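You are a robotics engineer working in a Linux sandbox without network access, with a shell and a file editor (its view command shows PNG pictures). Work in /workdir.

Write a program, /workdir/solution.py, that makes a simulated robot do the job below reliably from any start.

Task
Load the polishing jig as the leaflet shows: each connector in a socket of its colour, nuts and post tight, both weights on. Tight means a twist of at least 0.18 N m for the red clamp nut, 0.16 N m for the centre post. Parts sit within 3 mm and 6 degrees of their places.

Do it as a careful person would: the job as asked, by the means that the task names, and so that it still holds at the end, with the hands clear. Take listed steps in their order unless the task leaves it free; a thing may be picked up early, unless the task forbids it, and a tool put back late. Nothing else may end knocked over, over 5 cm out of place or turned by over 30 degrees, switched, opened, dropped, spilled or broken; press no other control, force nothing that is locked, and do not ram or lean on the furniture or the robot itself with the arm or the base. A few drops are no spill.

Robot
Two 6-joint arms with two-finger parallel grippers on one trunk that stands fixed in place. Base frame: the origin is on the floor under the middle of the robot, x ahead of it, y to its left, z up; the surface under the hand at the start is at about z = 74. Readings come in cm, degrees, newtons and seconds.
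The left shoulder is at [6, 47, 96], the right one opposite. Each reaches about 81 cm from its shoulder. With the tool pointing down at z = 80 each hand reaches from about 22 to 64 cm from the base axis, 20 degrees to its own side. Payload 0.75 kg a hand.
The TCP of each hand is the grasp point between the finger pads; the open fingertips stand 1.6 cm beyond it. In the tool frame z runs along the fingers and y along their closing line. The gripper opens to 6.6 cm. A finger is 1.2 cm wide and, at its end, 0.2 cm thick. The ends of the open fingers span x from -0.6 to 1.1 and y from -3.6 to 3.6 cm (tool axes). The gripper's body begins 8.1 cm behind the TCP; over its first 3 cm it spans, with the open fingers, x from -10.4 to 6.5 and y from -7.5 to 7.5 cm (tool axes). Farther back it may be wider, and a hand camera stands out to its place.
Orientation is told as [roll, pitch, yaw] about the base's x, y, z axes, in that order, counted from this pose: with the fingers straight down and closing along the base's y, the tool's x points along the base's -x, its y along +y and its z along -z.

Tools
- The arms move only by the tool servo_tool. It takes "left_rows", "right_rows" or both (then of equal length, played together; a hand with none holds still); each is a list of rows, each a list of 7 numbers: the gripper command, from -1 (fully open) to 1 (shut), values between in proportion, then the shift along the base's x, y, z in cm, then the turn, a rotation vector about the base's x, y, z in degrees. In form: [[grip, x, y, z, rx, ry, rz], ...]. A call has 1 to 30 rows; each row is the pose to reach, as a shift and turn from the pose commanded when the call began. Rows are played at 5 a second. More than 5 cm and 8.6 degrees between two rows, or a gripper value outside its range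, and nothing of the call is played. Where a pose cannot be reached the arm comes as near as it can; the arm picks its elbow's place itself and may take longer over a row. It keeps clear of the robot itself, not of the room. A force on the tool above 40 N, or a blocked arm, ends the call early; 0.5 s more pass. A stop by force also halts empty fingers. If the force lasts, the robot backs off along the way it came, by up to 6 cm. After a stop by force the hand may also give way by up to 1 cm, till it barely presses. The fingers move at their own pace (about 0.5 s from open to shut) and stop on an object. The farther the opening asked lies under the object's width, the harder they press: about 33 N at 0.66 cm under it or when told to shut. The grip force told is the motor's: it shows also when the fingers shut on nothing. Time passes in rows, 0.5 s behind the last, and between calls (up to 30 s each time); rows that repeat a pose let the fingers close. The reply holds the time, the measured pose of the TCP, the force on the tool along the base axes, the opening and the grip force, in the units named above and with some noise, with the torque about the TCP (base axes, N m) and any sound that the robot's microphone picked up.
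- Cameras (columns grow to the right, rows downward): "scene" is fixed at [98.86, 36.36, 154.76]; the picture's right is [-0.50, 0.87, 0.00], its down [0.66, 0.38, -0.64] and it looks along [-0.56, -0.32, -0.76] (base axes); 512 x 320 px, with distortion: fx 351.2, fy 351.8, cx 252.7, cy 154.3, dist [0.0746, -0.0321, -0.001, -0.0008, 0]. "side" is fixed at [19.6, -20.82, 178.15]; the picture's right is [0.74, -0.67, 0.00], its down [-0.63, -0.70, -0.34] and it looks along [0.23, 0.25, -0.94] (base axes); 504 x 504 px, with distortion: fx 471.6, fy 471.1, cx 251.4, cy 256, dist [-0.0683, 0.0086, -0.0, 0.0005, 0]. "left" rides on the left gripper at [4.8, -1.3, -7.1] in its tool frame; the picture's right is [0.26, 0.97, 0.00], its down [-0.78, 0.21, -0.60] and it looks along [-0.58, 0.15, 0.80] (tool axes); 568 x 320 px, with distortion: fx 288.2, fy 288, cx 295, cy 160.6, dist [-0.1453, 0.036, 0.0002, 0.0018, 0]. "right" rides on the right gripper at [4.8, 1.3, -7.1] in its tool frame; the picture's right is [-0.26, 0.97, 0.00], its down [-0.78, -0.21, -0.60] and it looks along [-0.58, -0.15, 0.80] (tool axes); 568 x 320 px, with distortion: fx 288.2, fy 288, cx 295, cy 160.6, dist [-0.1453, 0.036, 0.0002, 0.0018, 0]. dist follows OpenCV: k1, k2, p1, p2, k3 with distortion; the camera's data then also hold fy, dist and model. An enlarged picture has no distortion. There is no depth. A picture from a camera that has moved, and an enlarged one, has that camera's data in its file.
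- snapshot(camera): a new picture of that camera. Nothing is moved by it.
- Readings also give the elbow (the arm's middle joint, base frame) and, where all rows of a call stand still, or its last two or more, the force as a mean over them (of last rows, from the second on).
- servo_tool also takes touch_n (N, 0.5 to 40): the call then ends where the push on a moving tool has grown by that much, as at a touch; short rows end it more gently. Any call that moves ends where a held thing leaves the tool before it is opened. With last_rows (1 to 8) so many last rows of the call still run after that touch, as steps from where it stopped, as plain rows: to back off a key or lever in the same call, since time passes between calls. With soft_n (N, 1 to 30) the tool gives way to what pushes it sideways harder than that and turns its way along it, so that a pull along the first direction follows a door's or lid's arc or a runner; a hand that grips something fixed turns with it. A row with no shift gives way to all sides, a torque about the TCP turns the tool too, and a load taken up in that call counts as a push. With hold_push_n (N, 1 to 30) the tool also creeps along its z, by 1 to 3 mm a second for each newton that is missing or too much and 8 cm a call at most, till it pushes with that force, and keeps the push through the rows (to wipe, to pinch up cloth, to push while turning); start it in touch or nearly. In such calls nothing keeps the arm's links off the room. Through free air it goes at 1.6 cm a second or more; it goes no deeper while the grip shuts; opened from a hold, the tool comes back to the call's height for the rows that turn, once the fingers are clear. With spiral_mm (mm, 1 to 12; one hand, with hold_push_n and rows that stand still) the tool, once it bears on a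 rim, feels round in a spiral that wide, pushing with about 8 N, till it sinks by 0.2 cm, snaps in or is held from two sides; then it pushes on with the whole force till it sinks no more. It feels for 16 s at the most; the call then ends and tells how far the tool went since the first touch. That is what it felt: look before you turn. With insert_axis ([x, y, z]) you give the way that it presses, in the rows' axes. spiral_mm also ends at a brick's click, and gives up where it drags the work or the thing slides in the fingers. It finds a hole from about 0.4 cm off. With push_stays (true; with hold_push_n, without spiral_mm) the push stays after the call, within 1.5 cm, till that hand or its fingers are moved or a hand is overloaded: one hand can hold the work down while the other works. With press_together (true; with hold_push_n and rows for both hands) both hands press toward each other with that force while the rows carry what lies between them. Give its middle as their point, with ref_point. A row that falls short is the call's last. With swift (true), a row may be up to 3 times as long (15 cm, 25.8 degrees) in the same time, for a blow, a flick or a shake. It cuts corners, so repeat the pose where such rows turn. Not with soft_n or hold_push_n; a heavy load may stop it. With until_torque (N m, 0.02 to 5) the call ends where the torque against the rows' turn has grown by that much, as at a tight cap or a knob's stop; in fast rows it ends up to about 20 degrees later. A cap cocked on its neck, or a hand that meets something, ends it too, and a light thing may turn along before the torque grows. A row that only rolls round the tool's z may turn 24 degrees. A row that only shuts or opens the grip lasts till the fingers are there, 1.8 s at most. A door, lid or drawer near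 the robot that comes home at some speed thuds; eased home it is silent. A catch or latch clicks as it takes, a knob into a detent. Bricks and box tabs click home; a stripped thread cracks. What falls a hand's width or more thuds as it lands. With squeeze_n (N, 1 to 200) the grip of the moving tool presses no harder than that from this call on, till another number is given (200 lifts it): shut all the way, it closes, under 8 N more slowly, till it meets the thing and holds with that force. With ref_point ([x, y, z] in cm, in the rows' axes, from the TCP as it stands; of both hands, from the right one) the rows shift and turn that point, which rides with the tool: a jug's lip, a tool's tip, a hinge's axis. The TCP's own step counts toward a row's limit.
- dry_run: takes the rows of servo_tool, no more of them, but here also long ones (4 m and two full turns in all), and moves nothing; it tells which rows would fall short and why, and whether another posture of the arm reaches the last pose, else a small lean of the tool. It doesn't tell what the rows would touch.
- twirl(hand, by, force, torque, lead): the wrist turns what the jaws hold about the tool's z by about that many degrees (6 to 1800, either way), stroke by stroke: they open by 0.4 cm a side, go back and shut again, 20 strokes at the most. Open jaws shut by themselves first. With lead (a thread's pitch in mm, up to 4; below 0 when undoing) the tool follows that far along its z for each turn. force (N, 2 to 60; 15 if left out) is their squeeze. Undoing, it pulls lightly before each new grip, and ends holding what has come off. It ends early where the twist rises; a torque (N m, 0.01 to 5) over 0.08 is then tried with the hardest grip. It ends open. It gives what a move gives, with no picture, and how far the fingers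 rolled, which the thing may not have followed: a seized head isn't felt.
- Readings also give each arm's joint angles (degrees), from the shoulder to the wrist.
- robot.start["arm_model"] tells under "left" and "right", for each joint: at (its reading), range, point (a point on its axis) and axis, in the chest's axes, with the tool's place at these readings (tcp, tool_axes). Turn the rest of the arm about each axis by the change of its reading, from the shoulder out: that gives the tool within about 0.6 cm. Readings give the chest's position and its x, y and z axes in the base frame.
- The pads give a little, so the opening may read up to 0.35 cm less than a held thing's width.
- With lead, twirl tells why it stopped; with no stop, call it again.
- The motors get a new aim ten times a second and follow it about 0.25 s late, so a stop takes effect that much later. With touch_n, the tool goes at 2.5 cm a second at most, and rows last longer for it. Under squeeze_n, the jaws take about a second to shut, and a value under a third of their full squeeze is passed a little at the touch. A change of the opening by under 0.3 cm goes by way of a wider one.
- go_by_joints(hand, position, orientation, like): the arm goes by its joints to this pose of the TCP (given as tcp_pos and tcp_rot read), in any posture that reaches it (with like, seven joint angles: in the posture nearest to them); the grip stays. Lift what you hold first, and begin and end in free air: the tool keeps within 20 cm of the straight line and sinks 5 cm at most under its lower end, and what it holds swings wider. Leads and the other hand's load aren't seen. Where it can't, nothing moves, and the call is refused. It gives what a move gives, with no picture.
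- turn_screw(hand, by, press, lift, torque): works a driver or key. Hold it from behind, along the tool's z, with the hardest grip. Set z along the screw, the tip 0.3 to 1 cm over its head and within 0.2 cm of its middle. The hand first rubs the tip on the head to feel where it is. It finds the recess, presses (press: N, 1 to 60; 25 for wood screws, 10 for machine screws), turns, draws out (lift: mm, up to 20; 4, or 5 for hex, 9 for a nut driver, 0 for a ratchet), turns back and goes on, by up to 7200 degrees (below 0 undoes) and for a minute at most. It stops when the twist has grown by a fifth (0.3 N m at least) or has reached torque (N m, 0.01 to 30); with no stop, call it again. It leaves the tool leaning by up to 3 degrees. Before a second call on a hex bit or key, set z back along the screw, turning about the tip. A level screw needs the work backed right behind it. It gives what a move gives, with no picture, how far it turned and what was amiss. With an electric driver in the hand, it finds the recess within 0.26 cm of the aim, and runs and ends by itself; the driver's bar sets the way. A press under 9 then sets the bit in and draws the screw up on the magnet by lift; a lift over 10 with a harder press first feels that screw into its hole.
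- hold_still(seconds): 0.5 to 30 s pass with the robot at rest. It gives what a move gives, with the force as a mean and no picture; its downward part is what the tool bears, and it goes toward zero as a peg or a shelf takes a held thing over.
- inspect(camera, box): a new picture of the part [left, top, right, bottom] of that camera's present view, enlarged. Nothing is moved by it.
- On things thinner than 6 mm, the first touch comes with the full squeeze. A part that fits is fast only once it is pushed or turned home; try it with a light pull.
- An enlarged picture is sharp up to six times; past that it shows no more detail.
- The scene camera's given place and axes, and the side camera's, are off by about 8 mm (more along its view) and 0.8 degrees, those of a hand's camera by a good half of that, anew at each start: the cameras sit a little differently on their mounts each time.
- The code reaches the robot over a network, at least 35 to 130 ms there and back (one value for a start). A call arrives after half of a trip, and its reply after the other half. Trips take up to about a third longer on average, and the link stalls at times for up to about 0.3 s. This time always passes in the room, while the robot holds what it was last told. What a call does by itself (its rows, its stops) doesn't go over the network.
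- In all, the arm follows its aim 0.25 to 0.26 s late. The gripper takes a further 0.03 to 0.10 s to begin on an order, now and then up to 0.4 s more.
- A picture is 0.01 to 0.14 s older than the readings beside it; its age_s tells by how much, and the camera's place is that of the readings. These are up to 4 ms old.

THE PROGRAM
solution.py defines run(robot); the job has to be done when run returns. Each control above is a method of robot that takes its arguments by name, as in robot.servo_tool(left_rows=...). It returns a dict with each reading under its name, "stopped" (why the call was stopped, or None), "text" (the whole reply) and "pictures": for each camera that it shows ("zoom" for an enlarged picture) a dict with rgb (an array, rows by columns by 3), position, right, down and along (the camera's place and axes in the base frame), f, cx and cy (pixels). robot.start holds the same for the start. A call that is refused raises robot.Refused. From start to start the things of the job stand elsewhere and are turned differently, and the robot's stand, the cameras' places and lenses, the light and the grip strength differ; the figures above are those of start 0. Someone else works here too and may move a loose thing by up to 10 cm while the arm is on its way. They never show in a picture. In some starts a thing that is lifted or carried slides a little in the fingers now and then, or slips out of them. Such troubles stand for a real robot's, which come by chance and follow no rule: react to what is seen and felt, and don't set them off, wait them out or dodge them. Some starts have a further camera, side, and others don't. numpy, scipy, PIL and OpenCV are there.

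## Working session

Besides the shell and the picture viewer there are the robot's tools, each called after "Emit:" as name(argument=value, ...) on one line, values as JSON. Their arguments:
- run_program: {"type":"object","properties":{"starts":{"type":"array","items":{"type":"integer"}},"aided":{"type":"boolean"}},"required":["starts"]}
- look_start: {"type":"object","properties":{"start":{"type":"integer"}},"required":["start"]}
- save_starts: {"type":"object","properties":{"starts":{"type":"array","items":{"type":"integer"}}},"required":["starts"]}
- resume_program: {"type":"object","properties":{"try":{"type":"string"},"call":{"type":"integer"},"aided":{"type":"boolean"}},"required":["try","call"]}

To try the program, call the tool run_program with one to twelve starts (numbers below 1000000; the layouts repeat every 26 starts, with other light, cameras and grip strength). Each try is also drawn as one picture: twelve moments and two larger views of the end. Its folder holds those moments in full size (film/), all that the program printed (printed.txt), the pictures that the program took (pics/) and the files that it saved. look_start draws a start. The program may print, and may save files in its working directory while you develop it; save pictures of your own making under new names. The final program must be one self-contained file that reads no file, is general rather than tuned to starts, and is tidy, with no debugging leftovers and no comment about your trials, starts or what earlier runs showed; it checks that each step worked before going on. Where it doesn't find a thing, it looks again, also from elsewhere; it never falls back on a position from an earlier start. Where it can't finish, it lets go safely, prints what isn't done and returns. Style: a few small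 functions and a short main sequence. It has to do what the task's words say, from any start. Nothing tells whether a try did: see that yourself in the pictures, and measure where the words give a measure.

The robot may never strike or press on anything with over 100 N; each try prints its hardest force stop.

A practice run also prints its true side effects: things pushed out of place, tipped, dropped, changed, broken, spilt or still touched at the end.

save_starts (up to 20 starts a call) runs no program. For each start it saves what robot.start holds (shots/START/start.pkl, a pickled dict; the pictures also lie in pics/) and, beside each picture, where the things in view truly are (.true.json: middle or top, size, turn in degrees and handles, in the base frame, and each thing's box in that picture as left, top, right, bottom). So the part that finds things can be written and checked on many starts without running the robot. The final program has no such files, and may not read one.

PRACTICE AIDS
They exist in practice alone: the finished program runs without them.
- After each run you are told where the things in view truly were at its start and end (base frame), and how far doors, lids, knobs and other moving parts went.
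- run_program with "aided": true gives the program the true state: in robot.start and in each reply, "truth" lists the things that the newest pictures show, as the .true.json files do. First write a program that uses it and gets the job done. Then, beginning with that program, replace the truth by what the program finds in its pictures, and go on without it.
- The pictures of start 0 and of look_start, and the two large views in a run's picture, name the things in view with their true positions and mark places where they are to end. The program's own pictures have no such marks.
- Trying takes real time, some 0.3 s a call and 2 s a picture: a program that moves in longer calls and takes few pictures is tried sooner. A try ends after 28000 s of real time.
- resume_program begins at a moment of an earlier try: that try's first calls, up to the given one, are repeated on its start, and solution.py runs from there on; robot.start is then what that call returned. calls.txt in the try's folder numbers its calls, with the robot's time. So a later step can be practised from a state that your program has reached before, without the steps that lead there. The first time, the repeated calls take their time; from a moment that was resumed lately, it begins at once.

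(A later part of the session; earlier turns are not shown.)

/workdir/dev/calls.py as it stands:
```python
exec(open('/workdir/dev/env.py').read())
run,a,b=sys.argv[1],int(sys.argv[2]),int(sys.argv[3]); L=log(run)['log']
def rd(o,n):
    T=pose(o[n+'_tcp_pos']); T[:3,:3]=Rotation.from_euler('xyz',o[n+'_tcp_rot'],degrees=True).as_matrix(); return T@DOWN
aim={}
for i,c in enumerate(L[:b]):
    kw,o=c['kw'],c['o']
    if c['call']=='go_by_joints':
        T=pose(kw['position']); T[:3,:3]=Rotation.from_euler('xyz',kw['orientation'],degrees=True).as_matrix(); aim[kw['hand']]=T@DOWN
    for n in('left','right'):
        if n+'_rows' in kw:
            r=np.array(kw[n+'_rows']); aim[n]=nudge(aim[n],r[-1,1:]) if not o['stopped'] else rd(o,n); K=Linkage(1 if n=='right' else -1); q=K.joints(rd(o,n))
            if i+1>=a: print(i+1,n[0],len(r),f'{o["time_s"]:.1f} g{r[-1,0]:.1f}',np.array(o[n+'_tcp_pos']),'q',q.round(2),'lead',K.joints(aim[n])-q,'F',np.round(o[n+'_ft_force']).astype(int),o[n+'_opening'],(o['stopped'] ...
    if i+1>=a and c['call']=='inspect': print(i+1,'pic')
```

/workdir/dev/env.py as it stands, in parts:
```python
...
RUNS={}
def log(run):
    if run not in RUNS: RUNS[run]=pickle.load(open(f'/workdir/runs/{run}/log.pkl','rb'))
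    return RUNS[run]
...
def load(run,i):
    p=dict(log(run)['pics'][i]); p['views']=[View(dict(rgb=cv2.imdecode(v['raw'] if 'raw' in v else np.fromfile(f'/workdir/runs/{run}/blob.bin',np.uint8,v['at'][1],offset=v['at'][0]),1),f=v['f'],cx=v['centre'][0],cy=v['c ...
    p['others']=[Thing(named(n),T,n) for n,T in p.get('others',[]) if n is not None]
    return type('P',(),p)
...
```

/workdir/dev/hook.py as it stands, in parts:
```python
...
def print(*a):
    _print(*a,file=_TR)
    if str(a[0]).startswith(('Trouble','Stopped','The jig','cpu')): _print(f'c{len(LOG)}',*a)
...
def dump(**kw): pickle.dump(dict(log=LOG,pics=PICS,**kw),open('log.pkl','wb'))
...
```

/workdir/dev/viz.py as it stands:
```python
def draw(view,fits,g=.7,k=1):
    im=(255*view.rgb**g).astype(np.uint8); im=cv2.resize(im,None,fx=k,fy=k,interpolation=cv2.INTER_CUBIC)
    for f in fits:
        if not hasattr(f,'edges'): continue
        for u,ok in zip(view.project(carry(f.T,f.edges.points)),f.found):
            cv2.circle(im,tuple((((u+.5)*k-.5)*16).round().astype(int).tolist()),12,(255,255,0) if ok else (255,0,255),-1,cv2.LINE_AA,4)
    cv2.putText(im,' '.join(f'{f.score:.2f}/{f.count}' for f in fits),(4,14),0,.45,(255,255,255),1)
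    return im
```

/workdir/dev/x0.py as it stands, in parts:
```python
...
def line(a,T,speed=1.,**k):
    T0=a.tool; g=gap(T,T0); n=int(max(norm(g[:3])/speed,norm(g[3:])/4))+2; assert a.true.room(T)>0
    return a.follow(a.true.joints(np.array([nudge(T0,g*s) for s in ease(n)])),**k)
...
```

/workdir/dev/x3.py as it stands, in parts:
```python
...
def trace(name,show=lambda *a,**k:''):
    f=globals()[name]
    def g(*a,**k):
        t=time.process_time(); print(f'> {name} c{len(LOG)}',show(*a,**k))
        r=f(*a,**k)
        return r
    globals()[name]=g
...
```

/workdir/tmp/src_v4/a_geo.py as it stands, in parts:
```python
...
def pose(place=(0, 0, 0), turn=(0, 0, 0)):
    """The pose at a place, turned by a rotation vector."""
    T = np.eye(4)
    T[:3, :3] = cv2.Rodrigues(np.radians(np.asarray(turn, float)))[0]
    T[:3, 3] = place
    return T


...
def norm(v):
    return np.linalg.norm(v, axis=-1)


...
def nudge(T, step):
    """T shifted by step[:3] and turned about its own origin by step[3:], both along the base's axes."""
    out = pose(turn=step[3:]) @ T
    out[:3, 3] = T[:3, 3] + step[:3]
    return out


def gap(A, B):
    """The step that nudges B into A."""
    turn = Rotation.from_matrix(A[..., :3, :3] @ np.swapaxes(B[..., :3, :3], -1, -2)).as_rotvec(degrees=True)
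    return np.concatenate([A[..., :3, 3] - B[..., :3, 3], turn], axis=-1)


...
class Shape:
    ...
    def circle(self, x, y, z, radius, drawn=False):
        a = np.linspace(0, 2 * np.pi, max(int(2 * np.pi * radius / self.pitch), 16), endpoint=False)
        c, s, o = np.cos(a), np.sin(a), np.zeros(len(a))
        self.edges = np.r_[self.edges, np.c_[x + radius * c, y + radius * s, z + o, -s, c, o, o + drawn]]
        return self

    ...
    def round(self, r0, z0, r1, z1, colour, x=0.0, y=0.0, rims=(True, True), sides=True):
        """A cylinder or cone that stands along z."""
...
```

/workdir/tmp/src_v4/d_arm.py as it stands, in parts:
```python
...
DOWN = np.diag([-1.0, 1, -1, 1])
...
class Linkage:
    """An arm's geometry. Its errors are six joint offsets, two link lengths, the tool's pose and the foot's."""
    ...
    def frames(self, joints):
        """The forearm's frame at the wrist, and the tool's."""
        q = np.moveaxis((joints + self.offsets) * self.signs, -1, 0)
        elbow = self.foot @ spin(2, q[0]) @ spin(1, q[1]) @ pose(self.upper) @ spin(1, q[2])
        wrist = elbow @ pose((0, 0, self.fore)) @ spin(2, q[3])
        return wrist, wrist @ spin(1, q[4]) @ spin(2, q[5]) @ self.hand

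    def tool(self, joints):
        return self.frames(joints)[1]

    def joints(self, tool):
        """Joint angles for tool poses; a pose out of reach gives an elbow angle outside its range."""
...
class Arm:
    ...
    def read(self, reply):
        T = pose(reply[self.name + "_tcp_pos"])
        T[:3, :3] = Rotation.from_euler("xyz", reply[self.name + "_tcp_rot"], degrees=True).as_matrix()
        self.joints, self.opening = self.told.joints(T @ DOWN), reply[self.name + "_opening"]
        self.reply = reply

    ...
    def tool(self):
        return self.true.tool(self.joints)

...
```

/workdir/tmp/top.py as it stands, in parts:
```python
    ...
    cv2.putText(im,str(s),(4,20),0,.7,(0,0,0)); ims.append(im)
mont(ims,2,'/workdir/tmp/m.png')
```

```bash
cd /workdir; cat > tmp/lagdata.py <<'E'
exec(open('/workdir/dev/env.py').read())
def rd(o,n):
    T=pose(o[n+'_tcp_pos']); T[:3,:3]=Rotation.from_euler('xyz',o[n+'_tcp_rot'],degrees=True).as_matrix(); return T@DOWN
D=[]
for d in sorted(glob.glob(f'runs/{sys.argv[1]}_*')):
    L=log(d[5:])['log']; aim={}; q={}; s=int(d.split('start')[1])
    for i,c in enumerate(L):
        kw,o=c['kw'],c['o']
        if c['call']=='go_by_joints':
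            T=pose(kw['position']); T[:3,:3]=Rotation.from_euler('xyz',kw['orientation'],degrees=True).as_matrix(); n=kw['hand']; aim[n]=T@DOWN; q[n]=Linkage(1 if n=='right' else -1).joints(rd(o,n))
        for n in('left','right'):
            if n+'_rows' in kw:
                K=Linkage(1 if n=='right' else -1); r=np.array(kw[n+'_rows']); a0=K.joints(aim[n])
                A=K.joints(np.array([nudge(aim[n],x[1:]) for x in r]))
                aim[n]=nudge(aim[n],r[-1,1:]) if not o['stopped'] else rd(o,n); q1=K.joints(rd(o,n))
                bad=bool(o['stopped']) or 'reach' in o['text']
                D.append(dict(s=s,c=i+1,side=n,A=np.r_[[a0],A],q0=q[n],q=q1,bad=bad,grip=r[-1,0],opening=o[n+'_opening'],z=o[n+'_tcp_pos'][2],F=o[n+'_ft_force'])); q[n]=q1
    RUNS.clear()
pickle.dump(D,open(f'tmp/lag{sys.argv[1]}.pkl','wb')); print(len(D),sum(d['bad'] for d in D))
E
python3 tmp/lagdata.py 028
cat > tmp/lag2.py <<'E'
exec(open('/workdir/dev/env.py').read())
D=pickle.load(open('tmp/lag028.pkl','rb'))
K=Linkage(1)
for j in range(6):
  for up in (0,1):
    rows=[]
    for d in D:
        if d['bad'] or d['grip']>.9: continue
        dA=np.diff(d['A'][:,j])*(2*up-1); mv=(d['q'][j]-d['q0'][j])*(2*up-1)
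        if dA.min()>-.02 and mv>.2:
            q=d['q']; rows.append((d['s'],d['side']=='right',d['A'][-1,j]-q[j],mv,len(dA),dA[-1],*q))
    R=np.array(rows); y=R[:,2]
    big=R[:,3]>1.5
    print(f'J{j+1} up{up} n{len(R)} big {np.median(y[big]):.2f}±{y[big].std():.2f} small {np.median(y[~big]):.2f}±{y[~big].std():.2f} | per arm', ' '.join(f'{np.median(y[(R[:,0]==s)&(R[:,1]==r)]):.2f}' for s in np.unique(R[:,0]) for r in (0,1)))
E
python3 tmp/lag2.py
```

```text
12226 4
J1 up0 n1690 big -0.17±0.16 small -0.08±0.12 | per arm -0.12 -0.15 -0.20 -0.08 -0.19 -0.14 -0.12 -0.18 -0.10 -0.10 -0.13 -0.12 -0.13 -0.19 -0.11 -0.19 -0.14 -0.19 -0.19 -0.20 -0.14 -0.19 -0.14 -0.20
J1 up1 n1702 big 0.21±0.11 small 0.14±0.14 | per arm 0.30 0.21 0.17 0.17 0.14 0.07 0.24 0.15 0.21 0.13 0.22 0.12 0.16 0.04 0.15 0.18 0.23 0.17 0.17 0.13 0.22 0.17 0.29 0.15
J2 up0 n1249 big -2.10±0.73 small -1.30±1.06 | per arm -2.45 -1.89 -2.47 -1.77 -2.65 -1.98 -2.45 -1.34 -2.60 -1.93 -1.71 -1.52 -1.65 -2.72 -1.84 -1.83 -2.48 -1.66 -1.78 -1.96 -1.63 -1.28 -2.51 -1.56
J2 up1 n2149 big -0.23±0.32 small -0.61±0.39 | per arm -0.34 -0.36 -0.30 -0.34 -0.28 -0.35 -0.31 -0.40 -0.41 -0.74 -0.46 -0.35 -0.33 -0.53 -0.21 -0.21 -0.10 -0.27 -0.18 -0.20 -0.23 -0.16 -0.20 -0.31
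J3 up0 n2331 big -0.82±0.72 small -0.20±0.65 | per arm -0.43 -0.71 -0.72 -0.69 -0.69 -0.55 -0.51 -0.80 -0.44 0.01 -0.36 -0.63 -0.79 -0.42 -0.89 -1.18 -1.36 -0.86 -0.74 -0.76 -0.40 -0.92 -0.86 -0.75
J3 up1 n1319 big 0.13±0.40 small -0.19±0.60 | per arm 0.19 -0.04 0.10 -0.04 -0.06 -0.01 0.18 -0.03 0.35 0.38 0.09 0.03 0.01 0.19 0.13 -0.41 0.01 0.14 0.07 -0.24 0.16 0.05 0.09 -0.04
J4 up0 n1528 big -0.30±0.40 small 0.00±0.31 | per arm -0.69 0.02 -0.21 0.03 -0.08 0.01 -0.45 -0.04 -0.47 -0.08 -0.31 -0.09 -0.16 0.12 -0.03 -0.08 -0.24 -0.16 -0.06 -0.18 -0.11 -0.09 -0.32 -0.11
J4 up1 n1354 big 0.30±0.31 small 0.01±0.30 | per arm 0.02 0.26 0.17 0.35 0.04 0.16 0.27 0.16 -0.09 0.43 0.01 0.21 0.10 0.19 0.23 0.20 0.10 0.21 0.06 0.15 0.06 0.20 0.10 0.27
J5 up0 n1378 big -0.23±0.29 small -0.13±0.32 | per arm -0.14 -0.17 -0.11 -0.16 -0.14 -0.30 -0.16 -0.23 -0.40 -0.35 -0.23 -0.19 -0.19 -0.32 -0.19 -0.15 -0.17 -0.21 -0.17 -0.18 -0.24 -0.14 -0.13 -0.25
J5 up1 n2332 big 0.25±0.43 small -0.15±0.40 | per arm -0.04 0.20 0.04 0.03 0.08 0.14 -0.02 0.20 -0.10 -0.15 -0.20 0.15 0.18 -0.09 0.14 0.50 0.29 0.11 0.12 0.21 -0.14 0.23 0.21 0.32
J6 up0 n1860 big -0.29±0.34 small 0.03±0.37 | per arm -0.19 -0.22 -0.28 -0.20 -0.06 -0.17 -0.28 -0.27 -0.03 -0.38 -0.13 -0.17 -0.26 -0.31 -0.20 -0.05 -0.17 -0.33 -0.17 -0.13 -0.20 -0.29 -0.05 -0.22
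J6 up1 n2176 big 0.31±0.42 small -0.00±0.36 | per arm 0.65 0.13 0.16 0.11 0.18 0.07 0.38 0.11 0.41 0.07 0.33 0.21 0.18 -0.01 0.20 0.32 0.11 0.10 0.10 0.22 0.30 0.27 0.49 0.05
```

```bash
cd /workdir; cat > tmp/lag3.py <<'E'
exec(open('/workdir/dev/env.py').read())
D=pickle.load(open('tmp/lag028.pkl','rb'))
im=np.full((4*230,1500,3),255,np.uint8)
for k,(s,side) in enumerate([(25,'left'),(23,'left'),(7,'right'),(11,'right')]):
    y0=k*230+100
    for v in (-2,-1,0,1,2): cv2.line(im,(0,y0-v*45),(1500,y0-v*45),(0,0,0) if v==0 else (210,210,210))
    cv2.putText(im,f'{s} {side}',(5,y0-80),0,.6,(0,0,0))
    ds=[d for d in D if d['s']==s and d['side']==side]
    for i,d in enumerate(ds):
        j=2; x=int(i*1490/len(ds))
        if i%50==0: cv2.putText(im,str(d['c']),(x,y0+120),0,.4,(0,0,0))
        cv2.circle(im,(x,int(y0+110-d['q'][2]*.6)),1,(0,160,0),-1)
        for up in (0,1):
            dA=np.diff(d['A'][:,j])*(2*up-1); mv=(d['q'][j]-d['q0'][j])*(2*up-1)
            if dA.min()>-.02 and mv>.2: cv2.circle(im,(x,int(y0-45*(d['A'][-1,j]-d['q'][j]))),3 if mv>1.5 else 1,(255,0,0) if up==0 else (0,0,255),-1)
cv2.imwrite('tmp/m.png',im)
E
python3 tmp/lag3.py
```

```text
(no output)
```

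View /workdir/tmp/m.png

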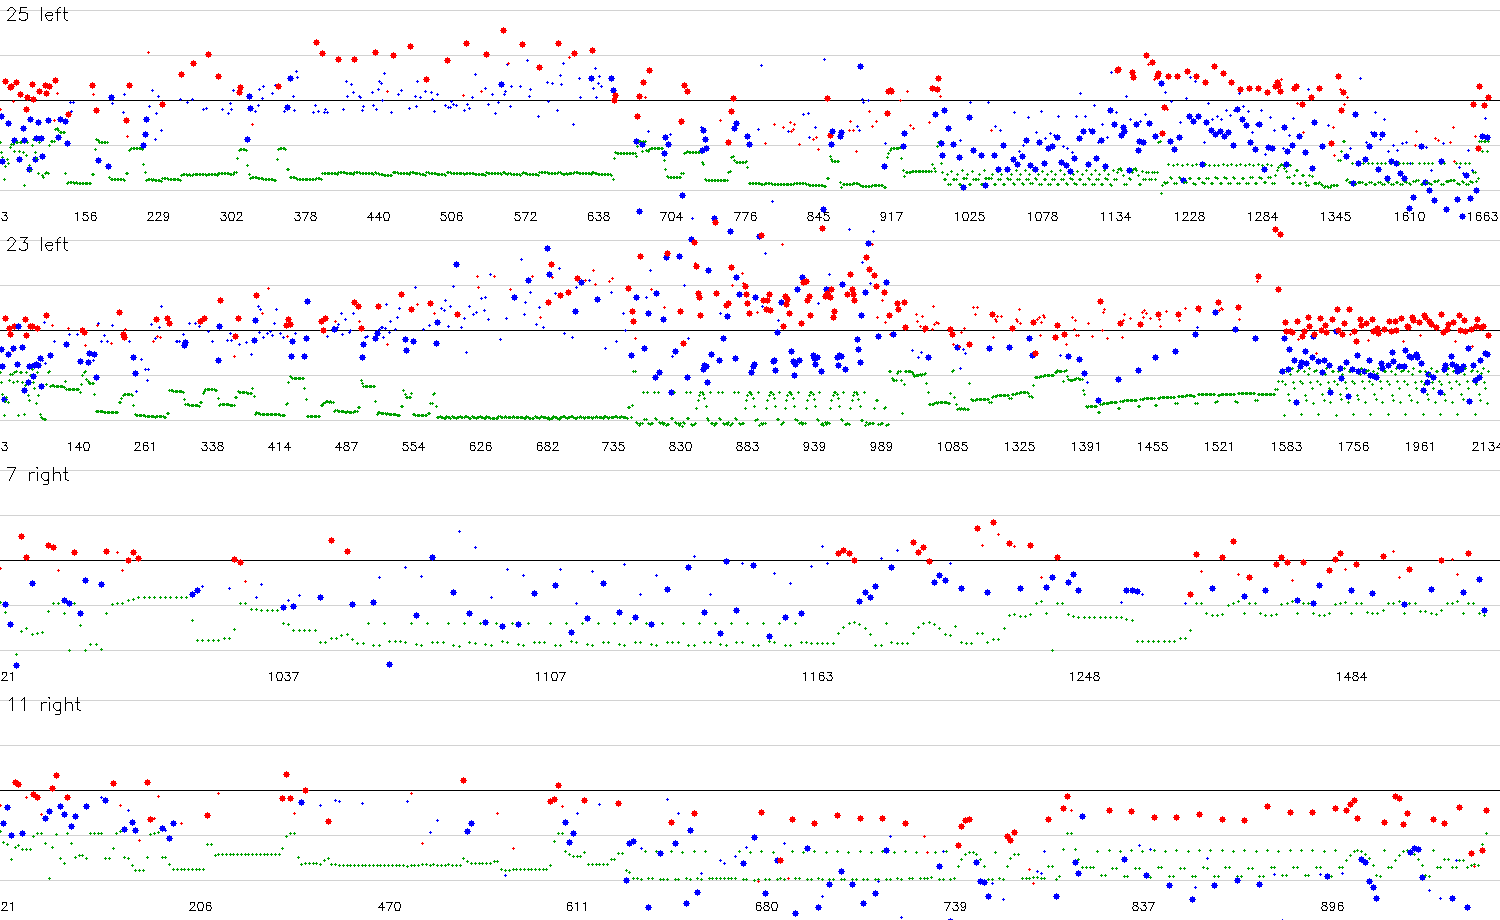

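```bash
cd /workdir; cat > tmp/lag4.py <<'E'
exec(open('/workdir/dev/env.py').read())
def rd(o,n):
    T=pose(o[n+'_tcp_pos']); T[:3,:3]=Rotation.from_euler('xyz',o[n+'_tcp_rot'],degrees=True).as_matrix(); return T@DOWN
S=[]
for s in (25,23,7,11,5,9):
    L=log(f'028_start{s}')['log']; S.append([(c['call'],c['kw'],{n:rd(c['o'],n) for n in('left','right')},c['o']['stopped']) for c in L if c['call']!='inspect']); RUNS.clear()
pickle.dump(S,open('tmp/seq.pkl','wb'))
L=log('028_start25')['log']; print(L[465]['o']['text']); print(L[465]['kw']); print([c['o']['text'] for c in L if c['call']=='go_by_joints'][2])
E
python3 tmp/lag4.py
cat > tmp/lag5.py <<'E'
exec(open('/workdir/dev/env.py').read())
S=pickle.load(open('tmp/seq.pkl','rb'))
KS={'left':Linkage(-1),'right':Linkage(1)}
def test(f):
    Y=[[] for _ in range(12)]
    for L in S:
        aim={};q={}
        for call,kw,T,st in L:
            if call=='go_by_joints':
                n=kw['hand']; A=pose(kw['position']); A[:3,:3]=Rotation.from_euler('xyz',kw['orientation'],degrees=True).as_matrix(); aim[n]=A@DOWN; q[n]=KS[n].joints(T[n])
            for n in KS:
                if n+'_rows' in kw:
                    r=np.array(kw[n+'_rows']); K=KS[n]; prev=K.joints(nudge(aim[n],r[max(-4,-len(r)),1:])) if len(r)>1 else K.joints(aim[n])
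                    aim[n]=nudge(aim[n],f(r[-1,1:])) if not st else T[n]; a=K.joints(aim[n]); q1=K.joints(T[n])
                    for j in range(6):
                        if abs(q1[j]-q[n][j])>1.5 and r[-1,0]<.9 and (a[j]-prev[j])*(q1[j]-q[n][j])>0: Y[2*j+(q1[j]>q[n][j])].append(a[j]-q1[j])
                    q[n]=q1
    return np.array([np.std(y) for y in Y])
print('none',test(lambda r:r))
for a,b in ((1,9),(2,9),(9,1),(9,2),(1,1),(2,1),(2,2),(9,0)):
    print(a,b,test(lambda r:np.r_[r[:3].round(a),r[3:].round(b)]))
E
python3 tmp/lag5.py
```

```text
time_s: 661.7
left_tcp_pos: [47.79, 0.11, 82.39]
left_tcp_rot: [-3.3, -24.6, -30.4]
left_ft_force: [7.4, -8.1, -1.4]
left_torque: [0.1, 0.12, 0.02]
left_opening: 0.39
left_finger_force: 32.9
left_joint angles: [49.8, 49.0, 0.0, 61.9, -6.9, 45.0, 22.5]
left_elbow: [23.09, 26.69, 111.21]
right_tcp_pos: [32.26, -46.41, 102.78]
right_tcp_rot: [3.7, -1.4, 0.0]
right_ft_force: [-0.6, -0.3, 0.1]
right_torque: [-0.03, 0.01, 0.01]
right_opening: 6.6
right_finger_force: 0.0
right_joint angles: [-1.6, -18.7, 0.0, 115.6, 3.8, 81.8, -2.1]
right_elbow: [2.01, -46.91, 126.3]
left joints allow a turn about the tool's z of: [190.0, -150.0]
chest position: [0.0, 0.02, 96.01]
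chest axes: [[1.0, 0.0, 0.0], [0.0, 1.0, 0.0], [0.0, 0.0, 1.0]]
{'left_rows': [[1.0, -0.10213939461074517, 0.24975414142673458, -0.5407520165190078, -0.19251468747544617, -0.09254465223284661, 0.41392595328643317], [1.0, -0.13236750792581375, 0.5821483103014282, -0.9177502070064634, -0.7313569888911174, -0.9345995124725295, 0.7289796323623664], [1.0, -0.14847011569336388, 0.7613098427103804, -1.120703814635263, -1.0206188455366716, -1.388799968005965, 0.896280460379927]]}
time_s: 843.5
left_tcp_pos: [47.71, -0.76, 88.39]
left_tcp_rot: [-2.2, -23.1, -26.3]
left_ft_force: [-0.1, -0.3, 0.4]
left_torque: [-0.03, -0.07, -0.01]
left_opening: 0.39
left_finger_force: 32.7
left_joint angles: [51.2, 48.1, 0.0, 51.1, -8.7, 59.1, 27.5]
left_elbow: [22.51, 26.49, 111.61]
right_tcp_pos: [32.26, -46.41, 102.77]
right_tcp_rot: [3.7, -1.4, -0.1]
right_ft_force: [0.0, -0.1, -0.8]
right_torque: [0.02, 0.02, -0.01]
right_opening: 6.6
right_finger_force: 0.0
right_joint angles: [-1.6, -18.7, 0.0, 115.6, 3.8, 81.8, -2.1]
right_elbow: [2.01, -46.91, 126.3]
chest position: [0.0, 0.02, 96.01]
chest axes: [[1.0, 0.0, 0.0], [0.0, 1.0, 0.0], [0.0, 0.0, 1.0]]
none [0.14 0.11 0.75 0.34 0.73 0.41 0.35 0.34 0.29 0.44 0.36 0.33]
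1 9 [0.72 0.96 1.99 3.95 7.23 3.79 1.63 1.08 1.56 3.35 2.03 2.32]
2 9 [0.13 0.1  0.71 0.3  0.51 0.3  0.29 0.33 0.25 0.36 0.33 0.29]
9 1 [0.22 0.18 0.79 0.63 1.3  0.67 1.   1.09 0.82 1.11 0.93 0.79]
9 2 [0.14 0.11 0.74 0.35 0.7  0.37 0.32 0.32 0.27 0.42 0.35 0.33]
1 1 [0.75 0.98 2.02 3.64 6.75 3.5  1.76 1.63 1.58 3.26 2.04 2.36]
2 1 [0.23 0.16 0.77 0.62 1.2  0.71 0.95 1.13 0.78 1.05 0.96 0.72]
2 2 [0.13 0.1  0.71 0.31 0.49 0.31 0.26 0.31 0.25 0.34 0.32 0.27]
9 0 [ 2.32  2.47  3.35  5.39 11.46  5.58 19.38 18.38  8.82 12.42 13.88 15.06]
```

```bash
cd /workdir; sed -i "s/r=np.array(kw\[n+'_rows'\]);/r=np.array(kw[n+'_rows']).round(2);/" tmp/lagdata.py dev/calls.py; python3 tmp/lagdata.py 028; python3 tmp/lag2.py; python3 tmp/lag3.py
```

```text
12226 4
J1 up0 n1689 big -0.17±0.15 small -0.11±0.11 | per arm -0.17 -0.17 -0.20 -0.14 -0.20 -0.13 -0.16 -0.18 -0.11 -0.13 -0.14 -0.12 -0.12 -0.11 -0.14 -0.18 -0.20 -0.17 -0.18 -0.15 -0.16 -0.22 -0.18 -0.17
J1 up1 n1704 big 0.17±0.09 small 0.12±0.12 | per arm 0.18 0.21 0.18 0.15 0.17 0.08 0.19 0.15 0.14 0.13 0.17 0.12 0.15 0.07 0.14 0.17 0.21 0.16 0.18 0.17 0.18 0.17 0.20 0.15
J2 up0 n1240 big -2.06±0.71 small -1.30±1.08 | per arm -2.42 -1.73 -2.45 -1.75 -2.73 -1.98 -2.40 -1.37 -2.65 -1.84 -1.64 -1.51 -1.64 -2.64 -1.84 -2.25 -2.49 -1.64 -1.81 -1.98 -1.64 -1.29 -2.50 -1.51
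J2 up1 n2144 big -0.23±0.29 small -0.48±0.29 | per arm -0.35 -0.25 -0.28 -0.36 -0.24 -0.35 -0.27 -0.38 -0.36 -0.31 -0.34 -0.31 -0.26 -0.42 -0.25 -0.38 -0.23 -0.28 -0.25 -0.21 -0.19 -0.20 -0.21 -0.27
J3 up0 n2297 big -0.90±0.50 small -0.58±0.41 | per arm -0.78 -0.83 -0.81 -0.72 -0.81 -0.56 -0.61 -0.78 -0.86 -0.68 -0.77 -0.69 -0.83 -0.78 -0.86 -0.71 -0.91 -0.99 -0.69 -0.77 -0.66 -0.82 -0.95 -0.85
J3 up1 n1306 big 0.08±0.32 small -0.22±0.35 | per arm 0.05 -0.14 0.08 -0.07 -0.01 0.01 0.05 -0.01 0.07 0.03 -0.00 0.02 -0.02 0.02 0.13 -0.07 0.01 0.06 0.09 -0.23 -0.00 0.09 0.07 -0.08
J4 up0 n1548 big -0.25±0.29 small -0.02±0.27 | per arm -0.24 -0.03 -0.29 0.01 -0.15 0.00 -0.38 -0.04 -0.18 -0.12 -0.23 -0.09 -0.14 0.01 -0.02 -0.08 -0.27 -0.08 -0.06 -0.18 -0.10 -0.07 -0.29 -0.08
J4 up1 n1345 big 0.28±0.27 small 0.03±0.23 | per arm 0.09 0.25 0.16 0.29 0.07 0.16 0.18 0.15 0.05 0.29 0.05 0.22 0.10 0.11 0.25 0.34 0.09 0.21 0.07 0.15 0.07 0.26 0.09 0.21
J5 up0 n1374 big -0.22±0.26 small -0.09±0.24 | per arm -0.11 -0.13 -0.11 -0.11 -0.17 -0.30 -0.19 -0.24 -0.19 -0.16 -0.15 -0.19 -0.20 -0.16 -0.21 -0.33 -0.22 -0.14 -0.21 -0.20 -0.18 -0.16 -0.14 -0.24
J5 up1 n2324 big 0.31±0.34 small 0.05±0.30 | per arm 0.20 0.15 0.11 0.06 0.22 0.14 0.12 0.17 0.13 0.08 0.17 0.15 0.18 0.16 0.19 0.24 0.18 0.21 0.13 0.22 0.10 0.15 0.29 0.33
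J6 up0 n1854 big -0.28±0.31 small -0.01±0.29 | per arm -0.14 -0.19 -0.26 -0.19 -0.09 -0.16 -0.20 -0.28 -0.01 -0.25 -0.16 -0.19 -0.21 -0.23 -0.24 -0.26 -0.14 -0.24 -0.12 -0.12 -0.22 -0.35 -0.10 -0.15
J6 up1 n2171 big 0.26±0.36 small -0.01±0.29 | per arm 0.28 0.13 0.28 0.07 0.22 0.09 0.23 0.12 0.12 0.18 0.22 0.22 0.22 0.05 0.16 0.24 0.26 0.04 0.11 0.22 0.19 0.26 0.28 0.08
```

View /workdir/tmp/m.png

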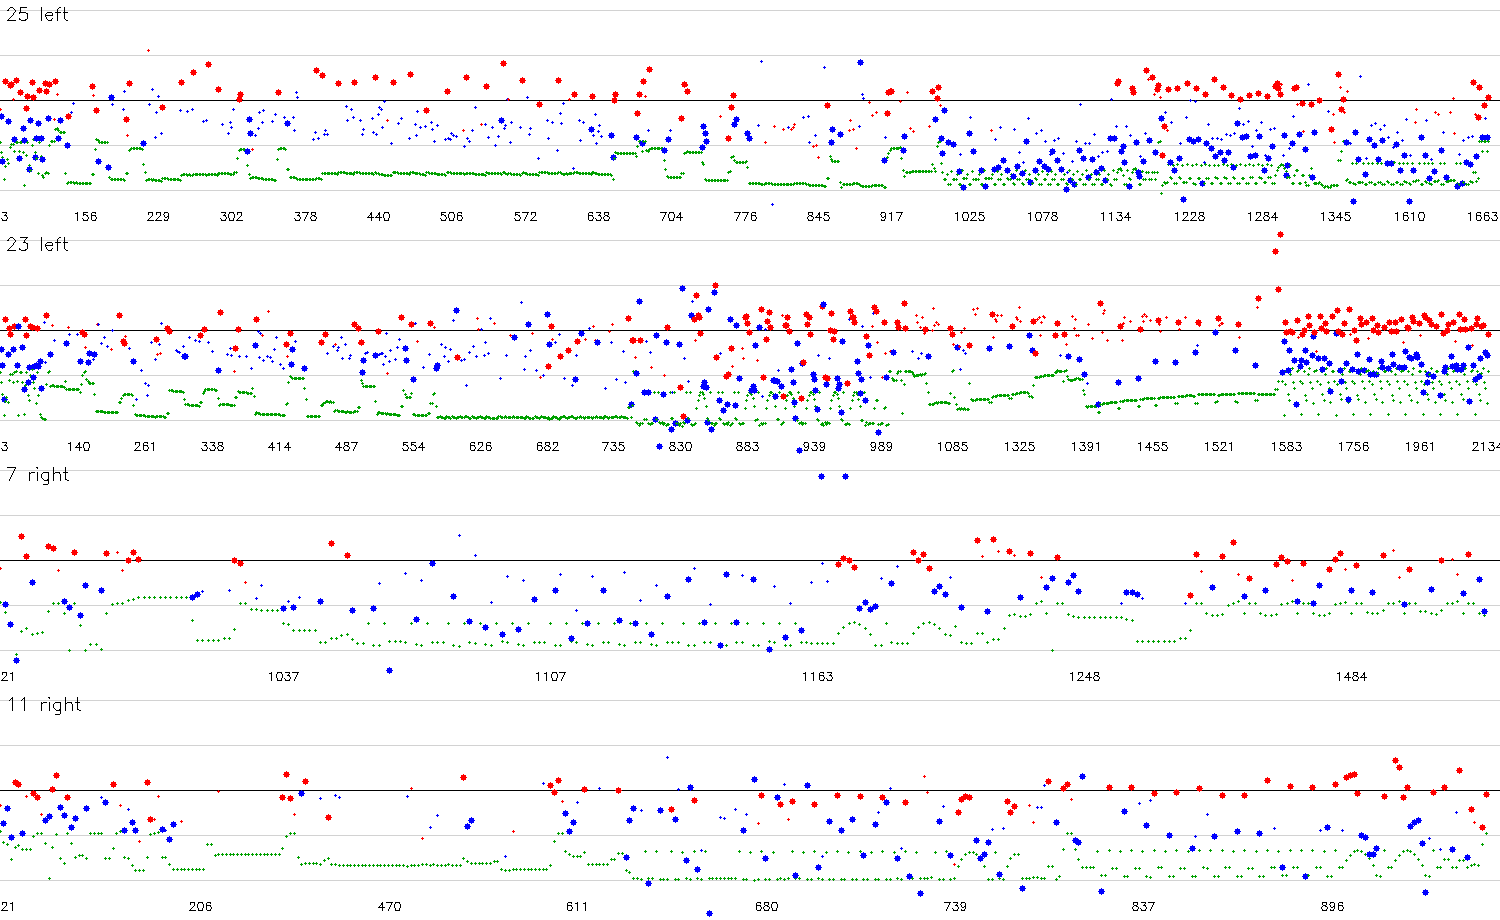

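```bash
cd /workdir; cat > tmp/lag6.py <<'E'
exec(open('/workdir/dev/env.py').read())
D=pickle.load(open('tmp/lag028.pkl','rb'))
K=Linkage(1)
def levers(q):
    z=K.tool(q+0.1*np.eye(6))[:,2,3]-K.tool(q)[2,3]
    w=K.frames(q+0.1*np.eye(6))[0][:,2,3]-K.frames(q)[0][2,3]
    return -z/.1,-w/.1
for d in D:
    d['lz'],d['lw']=levers(d['q']); o=d['opening']; g=d['grip']>.9
    d['load']='none' if not g else 'post' if 2.75<o<3.1 else 'weight' if 4.5<o<4.9 else 'nut' if 2.3<o<2.7 else 'light'
def fit(X,y):
    w=np.ones(len(y))
    for _ in range(15):
        b=np.linalg.lstsq(X*w[:,None],y*w,rcond=None)[0]; r=y-X@b; s=1.48*np.median(abs(r)); w=1/np.sqrt(1+(r/s/2)**2)
    return b,s
for j in range(6):
  for up in (0,1):
    X,y=[],[]
    for d in D:
        if d['bad'] or d['load'] in('nut',): continue
        A=d['A'][:,j]; sg=2*up-1; mv=(d['q'][j]-d['q0'][j])*sg; dA=np.diff(A)
        if (dA[-5:]*sg).min()>-.02 and (A[-1]-A[max(-len(A),-8)])*sg>.5 and mv>.5 and (d['z']>84 or d['load']=='none'):
            X.append([1,d['lz'][j],d['lw'][j],dA[-1],dA[-2] if len(dA)>1 else 0,d['lz'][j]*(d['load']=='post'),d['lz'][j]*(d['load']=='weight')]); y.append(A[-1]-d['q'][j])
    X,y=np.array(X),np.array(y); b,s=fit(X,y)
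    print(f'J{j+1} up{up} n{len(y)} sd0 {1.48*np.median(abs(y-np.median(y))):.2f} sd {s:.2f}',b,'mean X',X.mean(0), 'sd X',X.std(0)[1:3])
E
python3 tmp/lag6.py
```

```text
J1 up0 n1777 sd0 0.11 sd 0.11 [-0.16  0.    0.    0.05 -0.    0.    0.  ] mean X [ 1.    0.    0.   -0.55 -0.76  0.    0.  ] sd X [0. 0.]
J1 up1 n1845 sd0 0.09 sd 0.08 [ 0.15 -0.    0.    0.02  0.01  0.    0.  ] mean X [1.   0.   0.   0.6  0.82 0.   0.  ] sd X [0. 0.]
J2 up0 n1139 sd0 0.97 sd 0.18 [-0.11 -1.08 -1.8   0.02 -0.01 -0.35 -0.43] mean X [ 1.    0.77  0.71 -0.6  -0.96  0.05  0.02] sd X [0.27 0.22]
J2 up1 n2083 sd0 0.24 sd 0.18 [ 0.47 -0.26 -0.64  0.06  0.01 -0.   -0.18] mean X [1.   0.95 0.88 1.45 1.53 0.06 0.03] sd X [0.18 0.15]
J3 up0 n1963 sd0 0.42 sd 0.33 [-0.54 -0.06 -0.2  -0.01  0.11 -0.28 -0.4 ] mean X [ 1.    0.56  0.49 -2.67 -2.47  0.04  0.01] sd X [0.06 0.04]
J3 up1 n1276 sd0 0.23 sd 0.23 [ 0.19 -0.24 -0.11 -0.    0.06 -0.   -0.24] mean X [1.   0.55 0.49 0.62 0.98 0.03 0.01] sd X [0.08 0.05]
J4 up0 n1411 sd0 0.27 sd 0.21 [-0.1  -1.23  0.    0.04  0.   -0.29  2.9 ] mean X [ 1.    0.05  0.   -1.69 -1.97  0.   -0.  ] sd X [0.09 0.  ]
J4 up1 n1324 sd0 0.28 sd 0.21 [ 0.11 -1.36  0.    0.02  0.04  0.26 -4.68] mean X [ 1.   -0.05  0.    1.45  1.62 -0.01  0.  ] sd X [0.09 0.  ]
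J5 up0 n1274 sd0 0.23 sd 0.22 [-0.15 -0.56 -0.   -0.07  0.12  0.8  -0.23] mean X [ 1.    0.03  0.   -0.37 -0.68  0.01  0.  ] sd X [0.09 0.  ]
J5 up1 n1930 sd0 0.32 sd 0.26 [ 0.15 -0.74 -0.   -0.05  0.12 -0.15 -0.43] mean X [1.   0.03 0.   2.46 2.41 0.   0.  ] sd X [0.05 0.  ]
J6 up0 n1789 sd0 0.28 sd 0.28 [-0.17  0.    0.    0.    0.02  0.    0.  ] mean X [ 1.    0.    0.   -2.86 -3.14  0.    0.  ] sd X [0. 0.]
J6 up1 n2008 sd0 0.25 sd 0.25 [0.16 0.   0.   0.02 0.   0.   0.  ] mean X [1.   0.   0.   3.4  3.81 0.   0.  ] sd X [0. 0.]
```

```bash
cd /workdir; cat > tmp/lag7.py <<'E'
exec(open('/workdir/dev/env.py').read())
D=pickle.load(open('tmp/lag028.pkl','rb'))
K=Linkage(1)
R=[];M=[]
for d in D:
    if d['bad'] or d['grip']>.9: continue
    q=d['q']; mv=q-d['q0']; A=d['A']; dA=np.diff(A,axis=0); sg=np.sign(mv)
    ok=((dA[-5:]*sg).min(axis=0)>-.02)&((A[-1]-A[max(-len(A),-8)])*sg>.5)&(abs(mv)>.5)
    lz=-(K.tool(q+0.1*np.eye(6))[:,2,3]-K.tool(q)[2,3])/.1
    lag=np.where(mv>0,[.15,.47-.87*lz[1],0,.11,.15,.16],[-.16,-.11-2.75*lz[1],-.7,-.1,-.15,-.17])-1.3*lz*[0,0,0,1,.5,0]
    R.append(np.where(ok,A[-1]-q-lag,np.nan)); M.append((d['s'],d['side']=='right',d['c'],len(dA),*q,*dA[-1]))
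R=np.array(R);M=np.array(M)
import itertools
C=np.eye(6)
for i,j in itertools.product(range(6),repeat=2):
    k=~np.isnan(R[:,i]+R[:,j]); C[i,j]=np.corrcoef(R[k,i].clip(-1,1),R[k,j].clip(-1,1))[0,1]
print(C)
for j in range(6):
    out=[]
    for lagn in (1,2,5,20):
        a,b=[],[]
        for s in np.unique(M[:,0]):
            for r in (0,1):
                x=R[(M[:,0]==s)&(M[:,1]==r),j]; x=x[~np.isnan(x)].clip(-1,1); a+=list(x[lagn:]); b+=list(x[:-lagn])
        out.append(np.corrcoef(a,b)[0,1])
    print(j+1,np.array(out),'sd by elbow',np.array([np.nanstd(R[(M[:,6]>a)&(M[:,6]<a+20),j]) for a in range(20,140,20)]),'by J5',np.array([np.nanstd(R[(M[:,8]>a)&(M[:,8]<a+15),j]) for a in range(15,105,15)]),'rows',np.array([np.nanstd(R[(M[:,3]>=a)&(M[:,3]<b),j]) for a,b in((1,2),(2,4),(4,8),(8,16),(16,31))]))
E
python3 tmp/lag7.py 2>/dev/null
```

```text
[[ 1.    0.09 -0.11 -0.43  0.01  0.53]
 [ 0.09  1.   -0.79  0.    0.64  0.03]
 [-0.11 -0.79  1.    0.02 -0.85 -0.06]
 [-0.43  0.    0.02  1.    0.   -0.84]
 [ 0.01  0.64 -0.85  0.    1.    0.02]
 [ 0.53  0.03 -0.06 -0.84  0.02  1.  ]]
1 [0.11 0.03 0.03 0.06] sd by elbow [0.07 0.08 0.09 0.13 0.23 0.15] by J5 [0.09 0.1  0.09 0.08 0.21 0.14] rows [0.04 0.08 0.15 0.12 0.16]
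2 [0.22 0.17 0.16 0.07] sd by elbow [0.59 0.24 0.2  0.2  0.18 0.23] by J5 [0.18 0.18 0.22 0.24 0.34 0.23] rows [0.09 0.25 0.25 0.29 0.22]
3 [0.22 0.17 0.15 0.03] sd by elbow [0.75 0.48 0.31 0.25 0.24 0.17] by J5 [0.27 0.28 0.43 0.46 0.51 0.38] rows [0.42 0.59 0.38 0.45 0.34]
4 [0.14 0.16 0.12 0.1 ] sd by elbow [0.17 0.29 0.33 0.31 0.3  0.27] by J5 [0.46 0.38 0.22 0.16 0.25 0.1 ] rows [0.22 0.23 0.29 0.36 0.28]
5 [0.19 0.16 0.15 0.04] sd by elbow [0.44 0.34 0.26 0.22 0.23 0.22] by J5 [0.25 0.27 0.32 0.32 0.33 0.26] rows [0.27 0.36 0.28 0.33 0.26]
6 [0.09 0.02 0.02 0.1 ] sd by elbow [0.24 0.34 0.35 0.34 0.46 0.35] by J5 [0.48 0.47 0.28 0.22 0.41 0.24] rows [0.22 0.3  0.42 0.36 0.36]
```

```bash
cd /workdir; cat > tmp/lag8.py <<'E'
exec(open('/workdir/dev/env.py').read())
D=pickle.load(open('tmp/lag028.pkl','rb'))
K=Linkage(1)
im=np.full((1000,1500,3),255,np.uint8)
for j in range(6):
    x0,y0=(j%3)*500+250,(j//3)*500+250; S=110 if j!=1 else 60
    for v in (-2,-1,0,1,2):
        cv2.line(im,(x0-240,y0-v*S),(x0+240,y0-v*S),(200,200,200)); cv2.line(im,(x0+v*S,y0-240),(x0+v*S,y0+240),(200,200,200))
    cv2.line(im,(x0-240,y0+240),(x0+240,y0-240),(200,200,200)); cv2.putText(im,f'J{j+1}',(x0-240,y0-220),0,.7,(0,0,0))
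    for d in D:
        if d['bad'] or len(d['A'])>4 or len(d['A'])==3 or d['grip']>.9 : continue
        x=d['A'][-1,j]-d['q0'][j]; y=d['q'][j]-d['q0'][j]
        if abs(x*S)<245 and abs(y*S)<245: cv2.circle(im,(int(x0+x*S),int(y0-y*S)),1,(255,0,0) if len(d['A'])==2 else (0,0,255),-1)
cv2.imwrite('tmp/m.png',im)
E
python3 tmp/lag8.py 2>/dev/null
```

```text
(no output)
```

View /workdir/tmp/m.png

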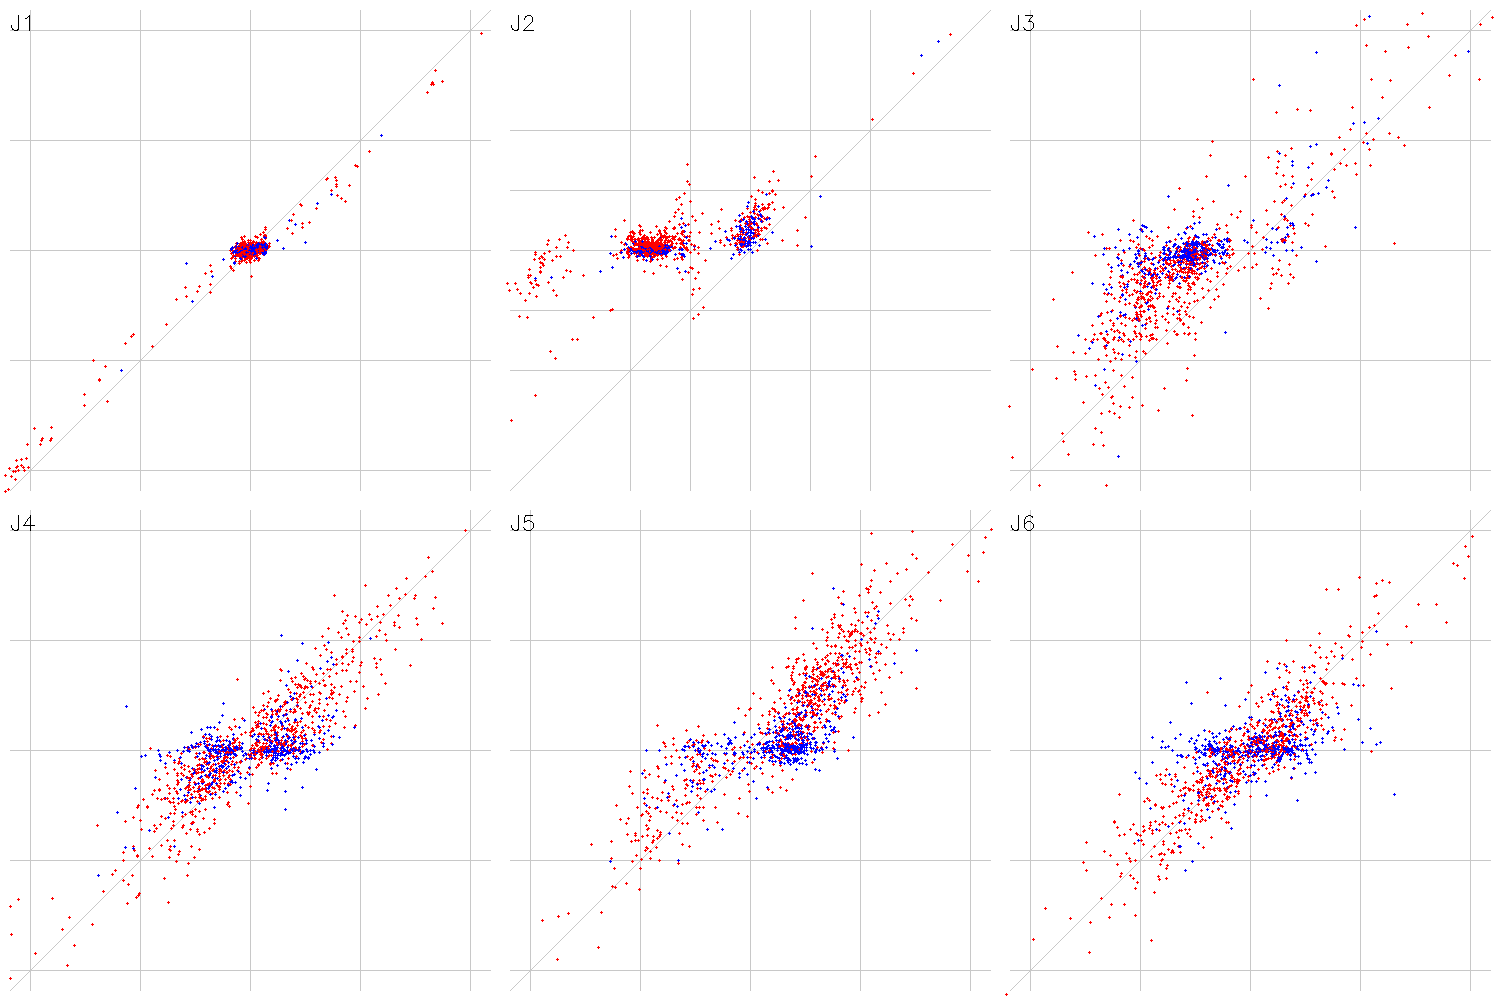

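```bash
cd /workdir; cat > tmp/lag9.py <<'E'
exec(open('/workdir/dev/env.py').read())
D=pickle.load(open('tmp/lag028.pkl','rb'))
K=Linkage(1)
R=[]
for d in D:
    if d['bad'] or d['grip']>.9 or len(d['A'])!=2: continue
    st=gap(K.tool(d['A'][-1]),K.tool(d['A'][0])); mv=d['q']-d['q0']
    R.append((norm(st[:3]),norm(st[3:]),np.abs(mv[3:]).max(),np.abs(mv[:3]).max()))
R=np.array(R); print(len(R))
im=np.full((700,1000,3),255,np.uint8)
for v in range(11): cv2.line(im,(v*90+20,0),(v*90+20,700),(220,220,220)); cv2.line(im,(0,680-v*50),(1000,680-v*50),(220,220,220))
for a,b,w,_ in R: cv2.circle(im,(int(20+a*900),int(680-b*500)),2,(0,0,255) if w>.2 else (255,0,0) if w<.12 else (0,200,0),-1)
cv2.imwrite('tmp/m.png',im)
E
python3 tmp/lag9.py 2>/dev/null
```

```text
498
```

View /workdir/tmp/m.png

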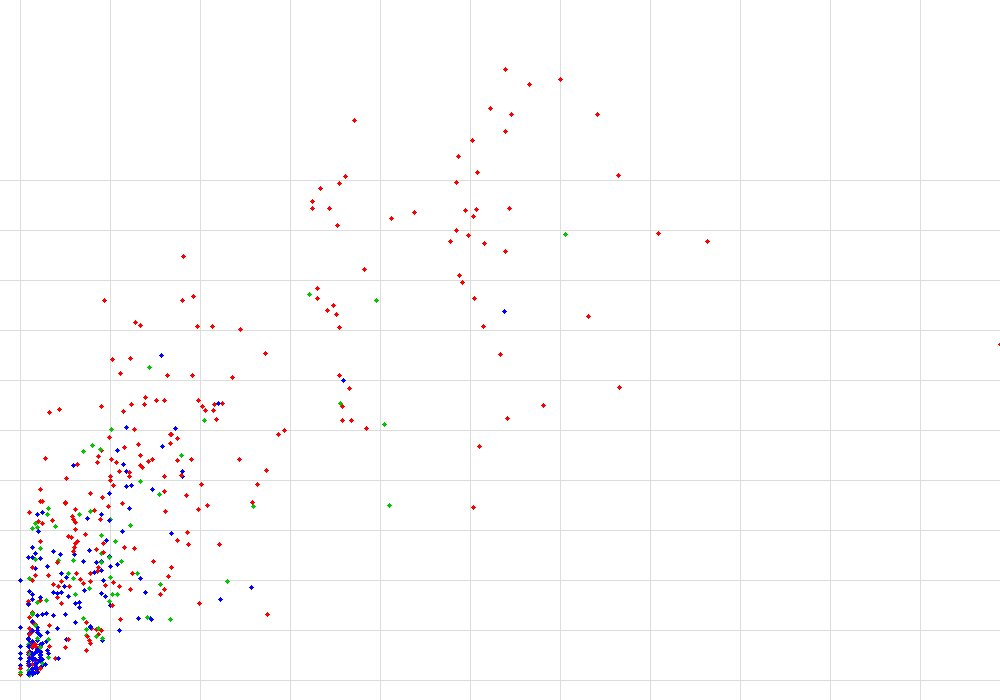

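```bash
cd /workdir; cat > tmp/lag10.py <<'E'
exec(open('/workdir/dev/env.py').read())
D=[d for d in pickle.load(open('tmp/lag028.pkl','rb')) if d['s'] in (0,5,9,14)]
KS={'left':Linkage(-1),'right':Linkage(1)}
for d in D:
    A=d['A'][-5:]; K=KS[d['side']]
    d['sub']={n:np.concatenate([np.linspace(a,b,n+1)[1:] for a,b in zip(A,A[1:])]) for n in (1,2,8)}
    d['T']={n:K.tool(v) for n,v in d['sub'].items()}
    q=d['q']; mv=q-d['q0']; A=d['A']; dA=np.diff(A,axis=0); sg=np.sign(mv)
    d['ok']=((dA[-5:]*sg).min(axis=0)>-.02)&(abs(mv)>.3)&(d['grip']<.9)&(not d['bad'])
    lz=-(K.tool(q+0.1*np.eye(6))[:,2,3]-K.tool(q)[2,3])/.1
    d['lag']=np.where(mv>0,[.15,.47-.87*lz[1],0,.11,.15,.16],[-.16,-.11-2.75*lz[1],-.7,-.1,-.15,-.17])-1.3*lz*[0,0,0,1,.5,0]
def sim(tp,tr,n):
    st={}; R=[]
    for d in D:
        key=d['s'],d['side']
        if key not in st or len(d['A'])>5: st[key]=(d['sub'][n][0],d['T'][n][0])
        for a,T in zip(d['sub'][n],d['T'][n]):
            T0=st[key][1]
            if norm(T[:3,3]-T0[:3,3])>tp or np.degrees(np.arccos(min(1,(np.trace(T[:3,:3].T@T0[:3,:3])-1)/2)))>tr: st[key]=(a,T)
        R.append(np.where(d['ok'],st[key][0]-d['q']-d['lag'],np.nan))
    R=np.array(R); return 1.48*np.nanmedian(abs(R-np.nanmedian(R,0)),0)
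print(sim(0,0,1))
for n in (1,2,8):
  for tp,tr in ((.05,.3),(.1,.3),(.1,.6),(.2,.6),(.2,1.1),(.3,1.1)): print(n,tp,tr,sim(tp,tr,n))
E
python3 tmp/lag10.py 2>/dev/null
```

```text
[0.09 0.23 0.39 0.22 0.29 0.29]
1 0.05 0.3 [0.09 0.24 0.39 0.22 0.29 0.29]
1 0.1 0.3 [0.09 0.24 0.39 0.22 0.29 0.29]
1 0.1 0.6 [0.09 0.24 0.39 0.22 0.29 0.31]
1 0.2 0.6 [0.09 0.26 0.4  0.23 0.29 0.32]
1 0.2 1.1 [0.09 0.27 0.4  0.23 0.3  0.33]
1 0.3 1.1 [0.1  0.32 0.42 0.24 0.31 0.35]
2 0.05 0.3 [0.09 0.24 0.39 0.22 0.29 0.29]
2 0.1 0.3 [0.09 0.24 0.39 0.22 0.29 0.29]
2 0.1 0.6 [0.09 0.24 0.39 0.23 0.29 0.31]
2 0.2 0.6 [0.09 0.26 0.4  0.23 0.3  0.32]
2 0.2 1.1 [0.09 0.27 0.4  0.23 0.3  0.33]
2 0.3 1.1 [0.1  0.31 0.42 0.24 0.31 0.35]
8 0.05 0.3 [0.09 0.24 0.38 0.22 0.29 0.29]
8 0.1 0.3 [0.09 0.25 0.39 0.22 0.29 0.3 ]
8 0.1 0.6 [0.1  0.25 0.39 0.22 0.3  0.32]
8 0.2 0.6 [0.1  0.27 0.39 0.24 0.29 0.34]
8 0.2 1.1 [0.13 0.28 0.38 0.26 0.34 0.51]
8 0.3 1.1 [0.14 0.33 0.41 0.26 0.37 0.53]
```

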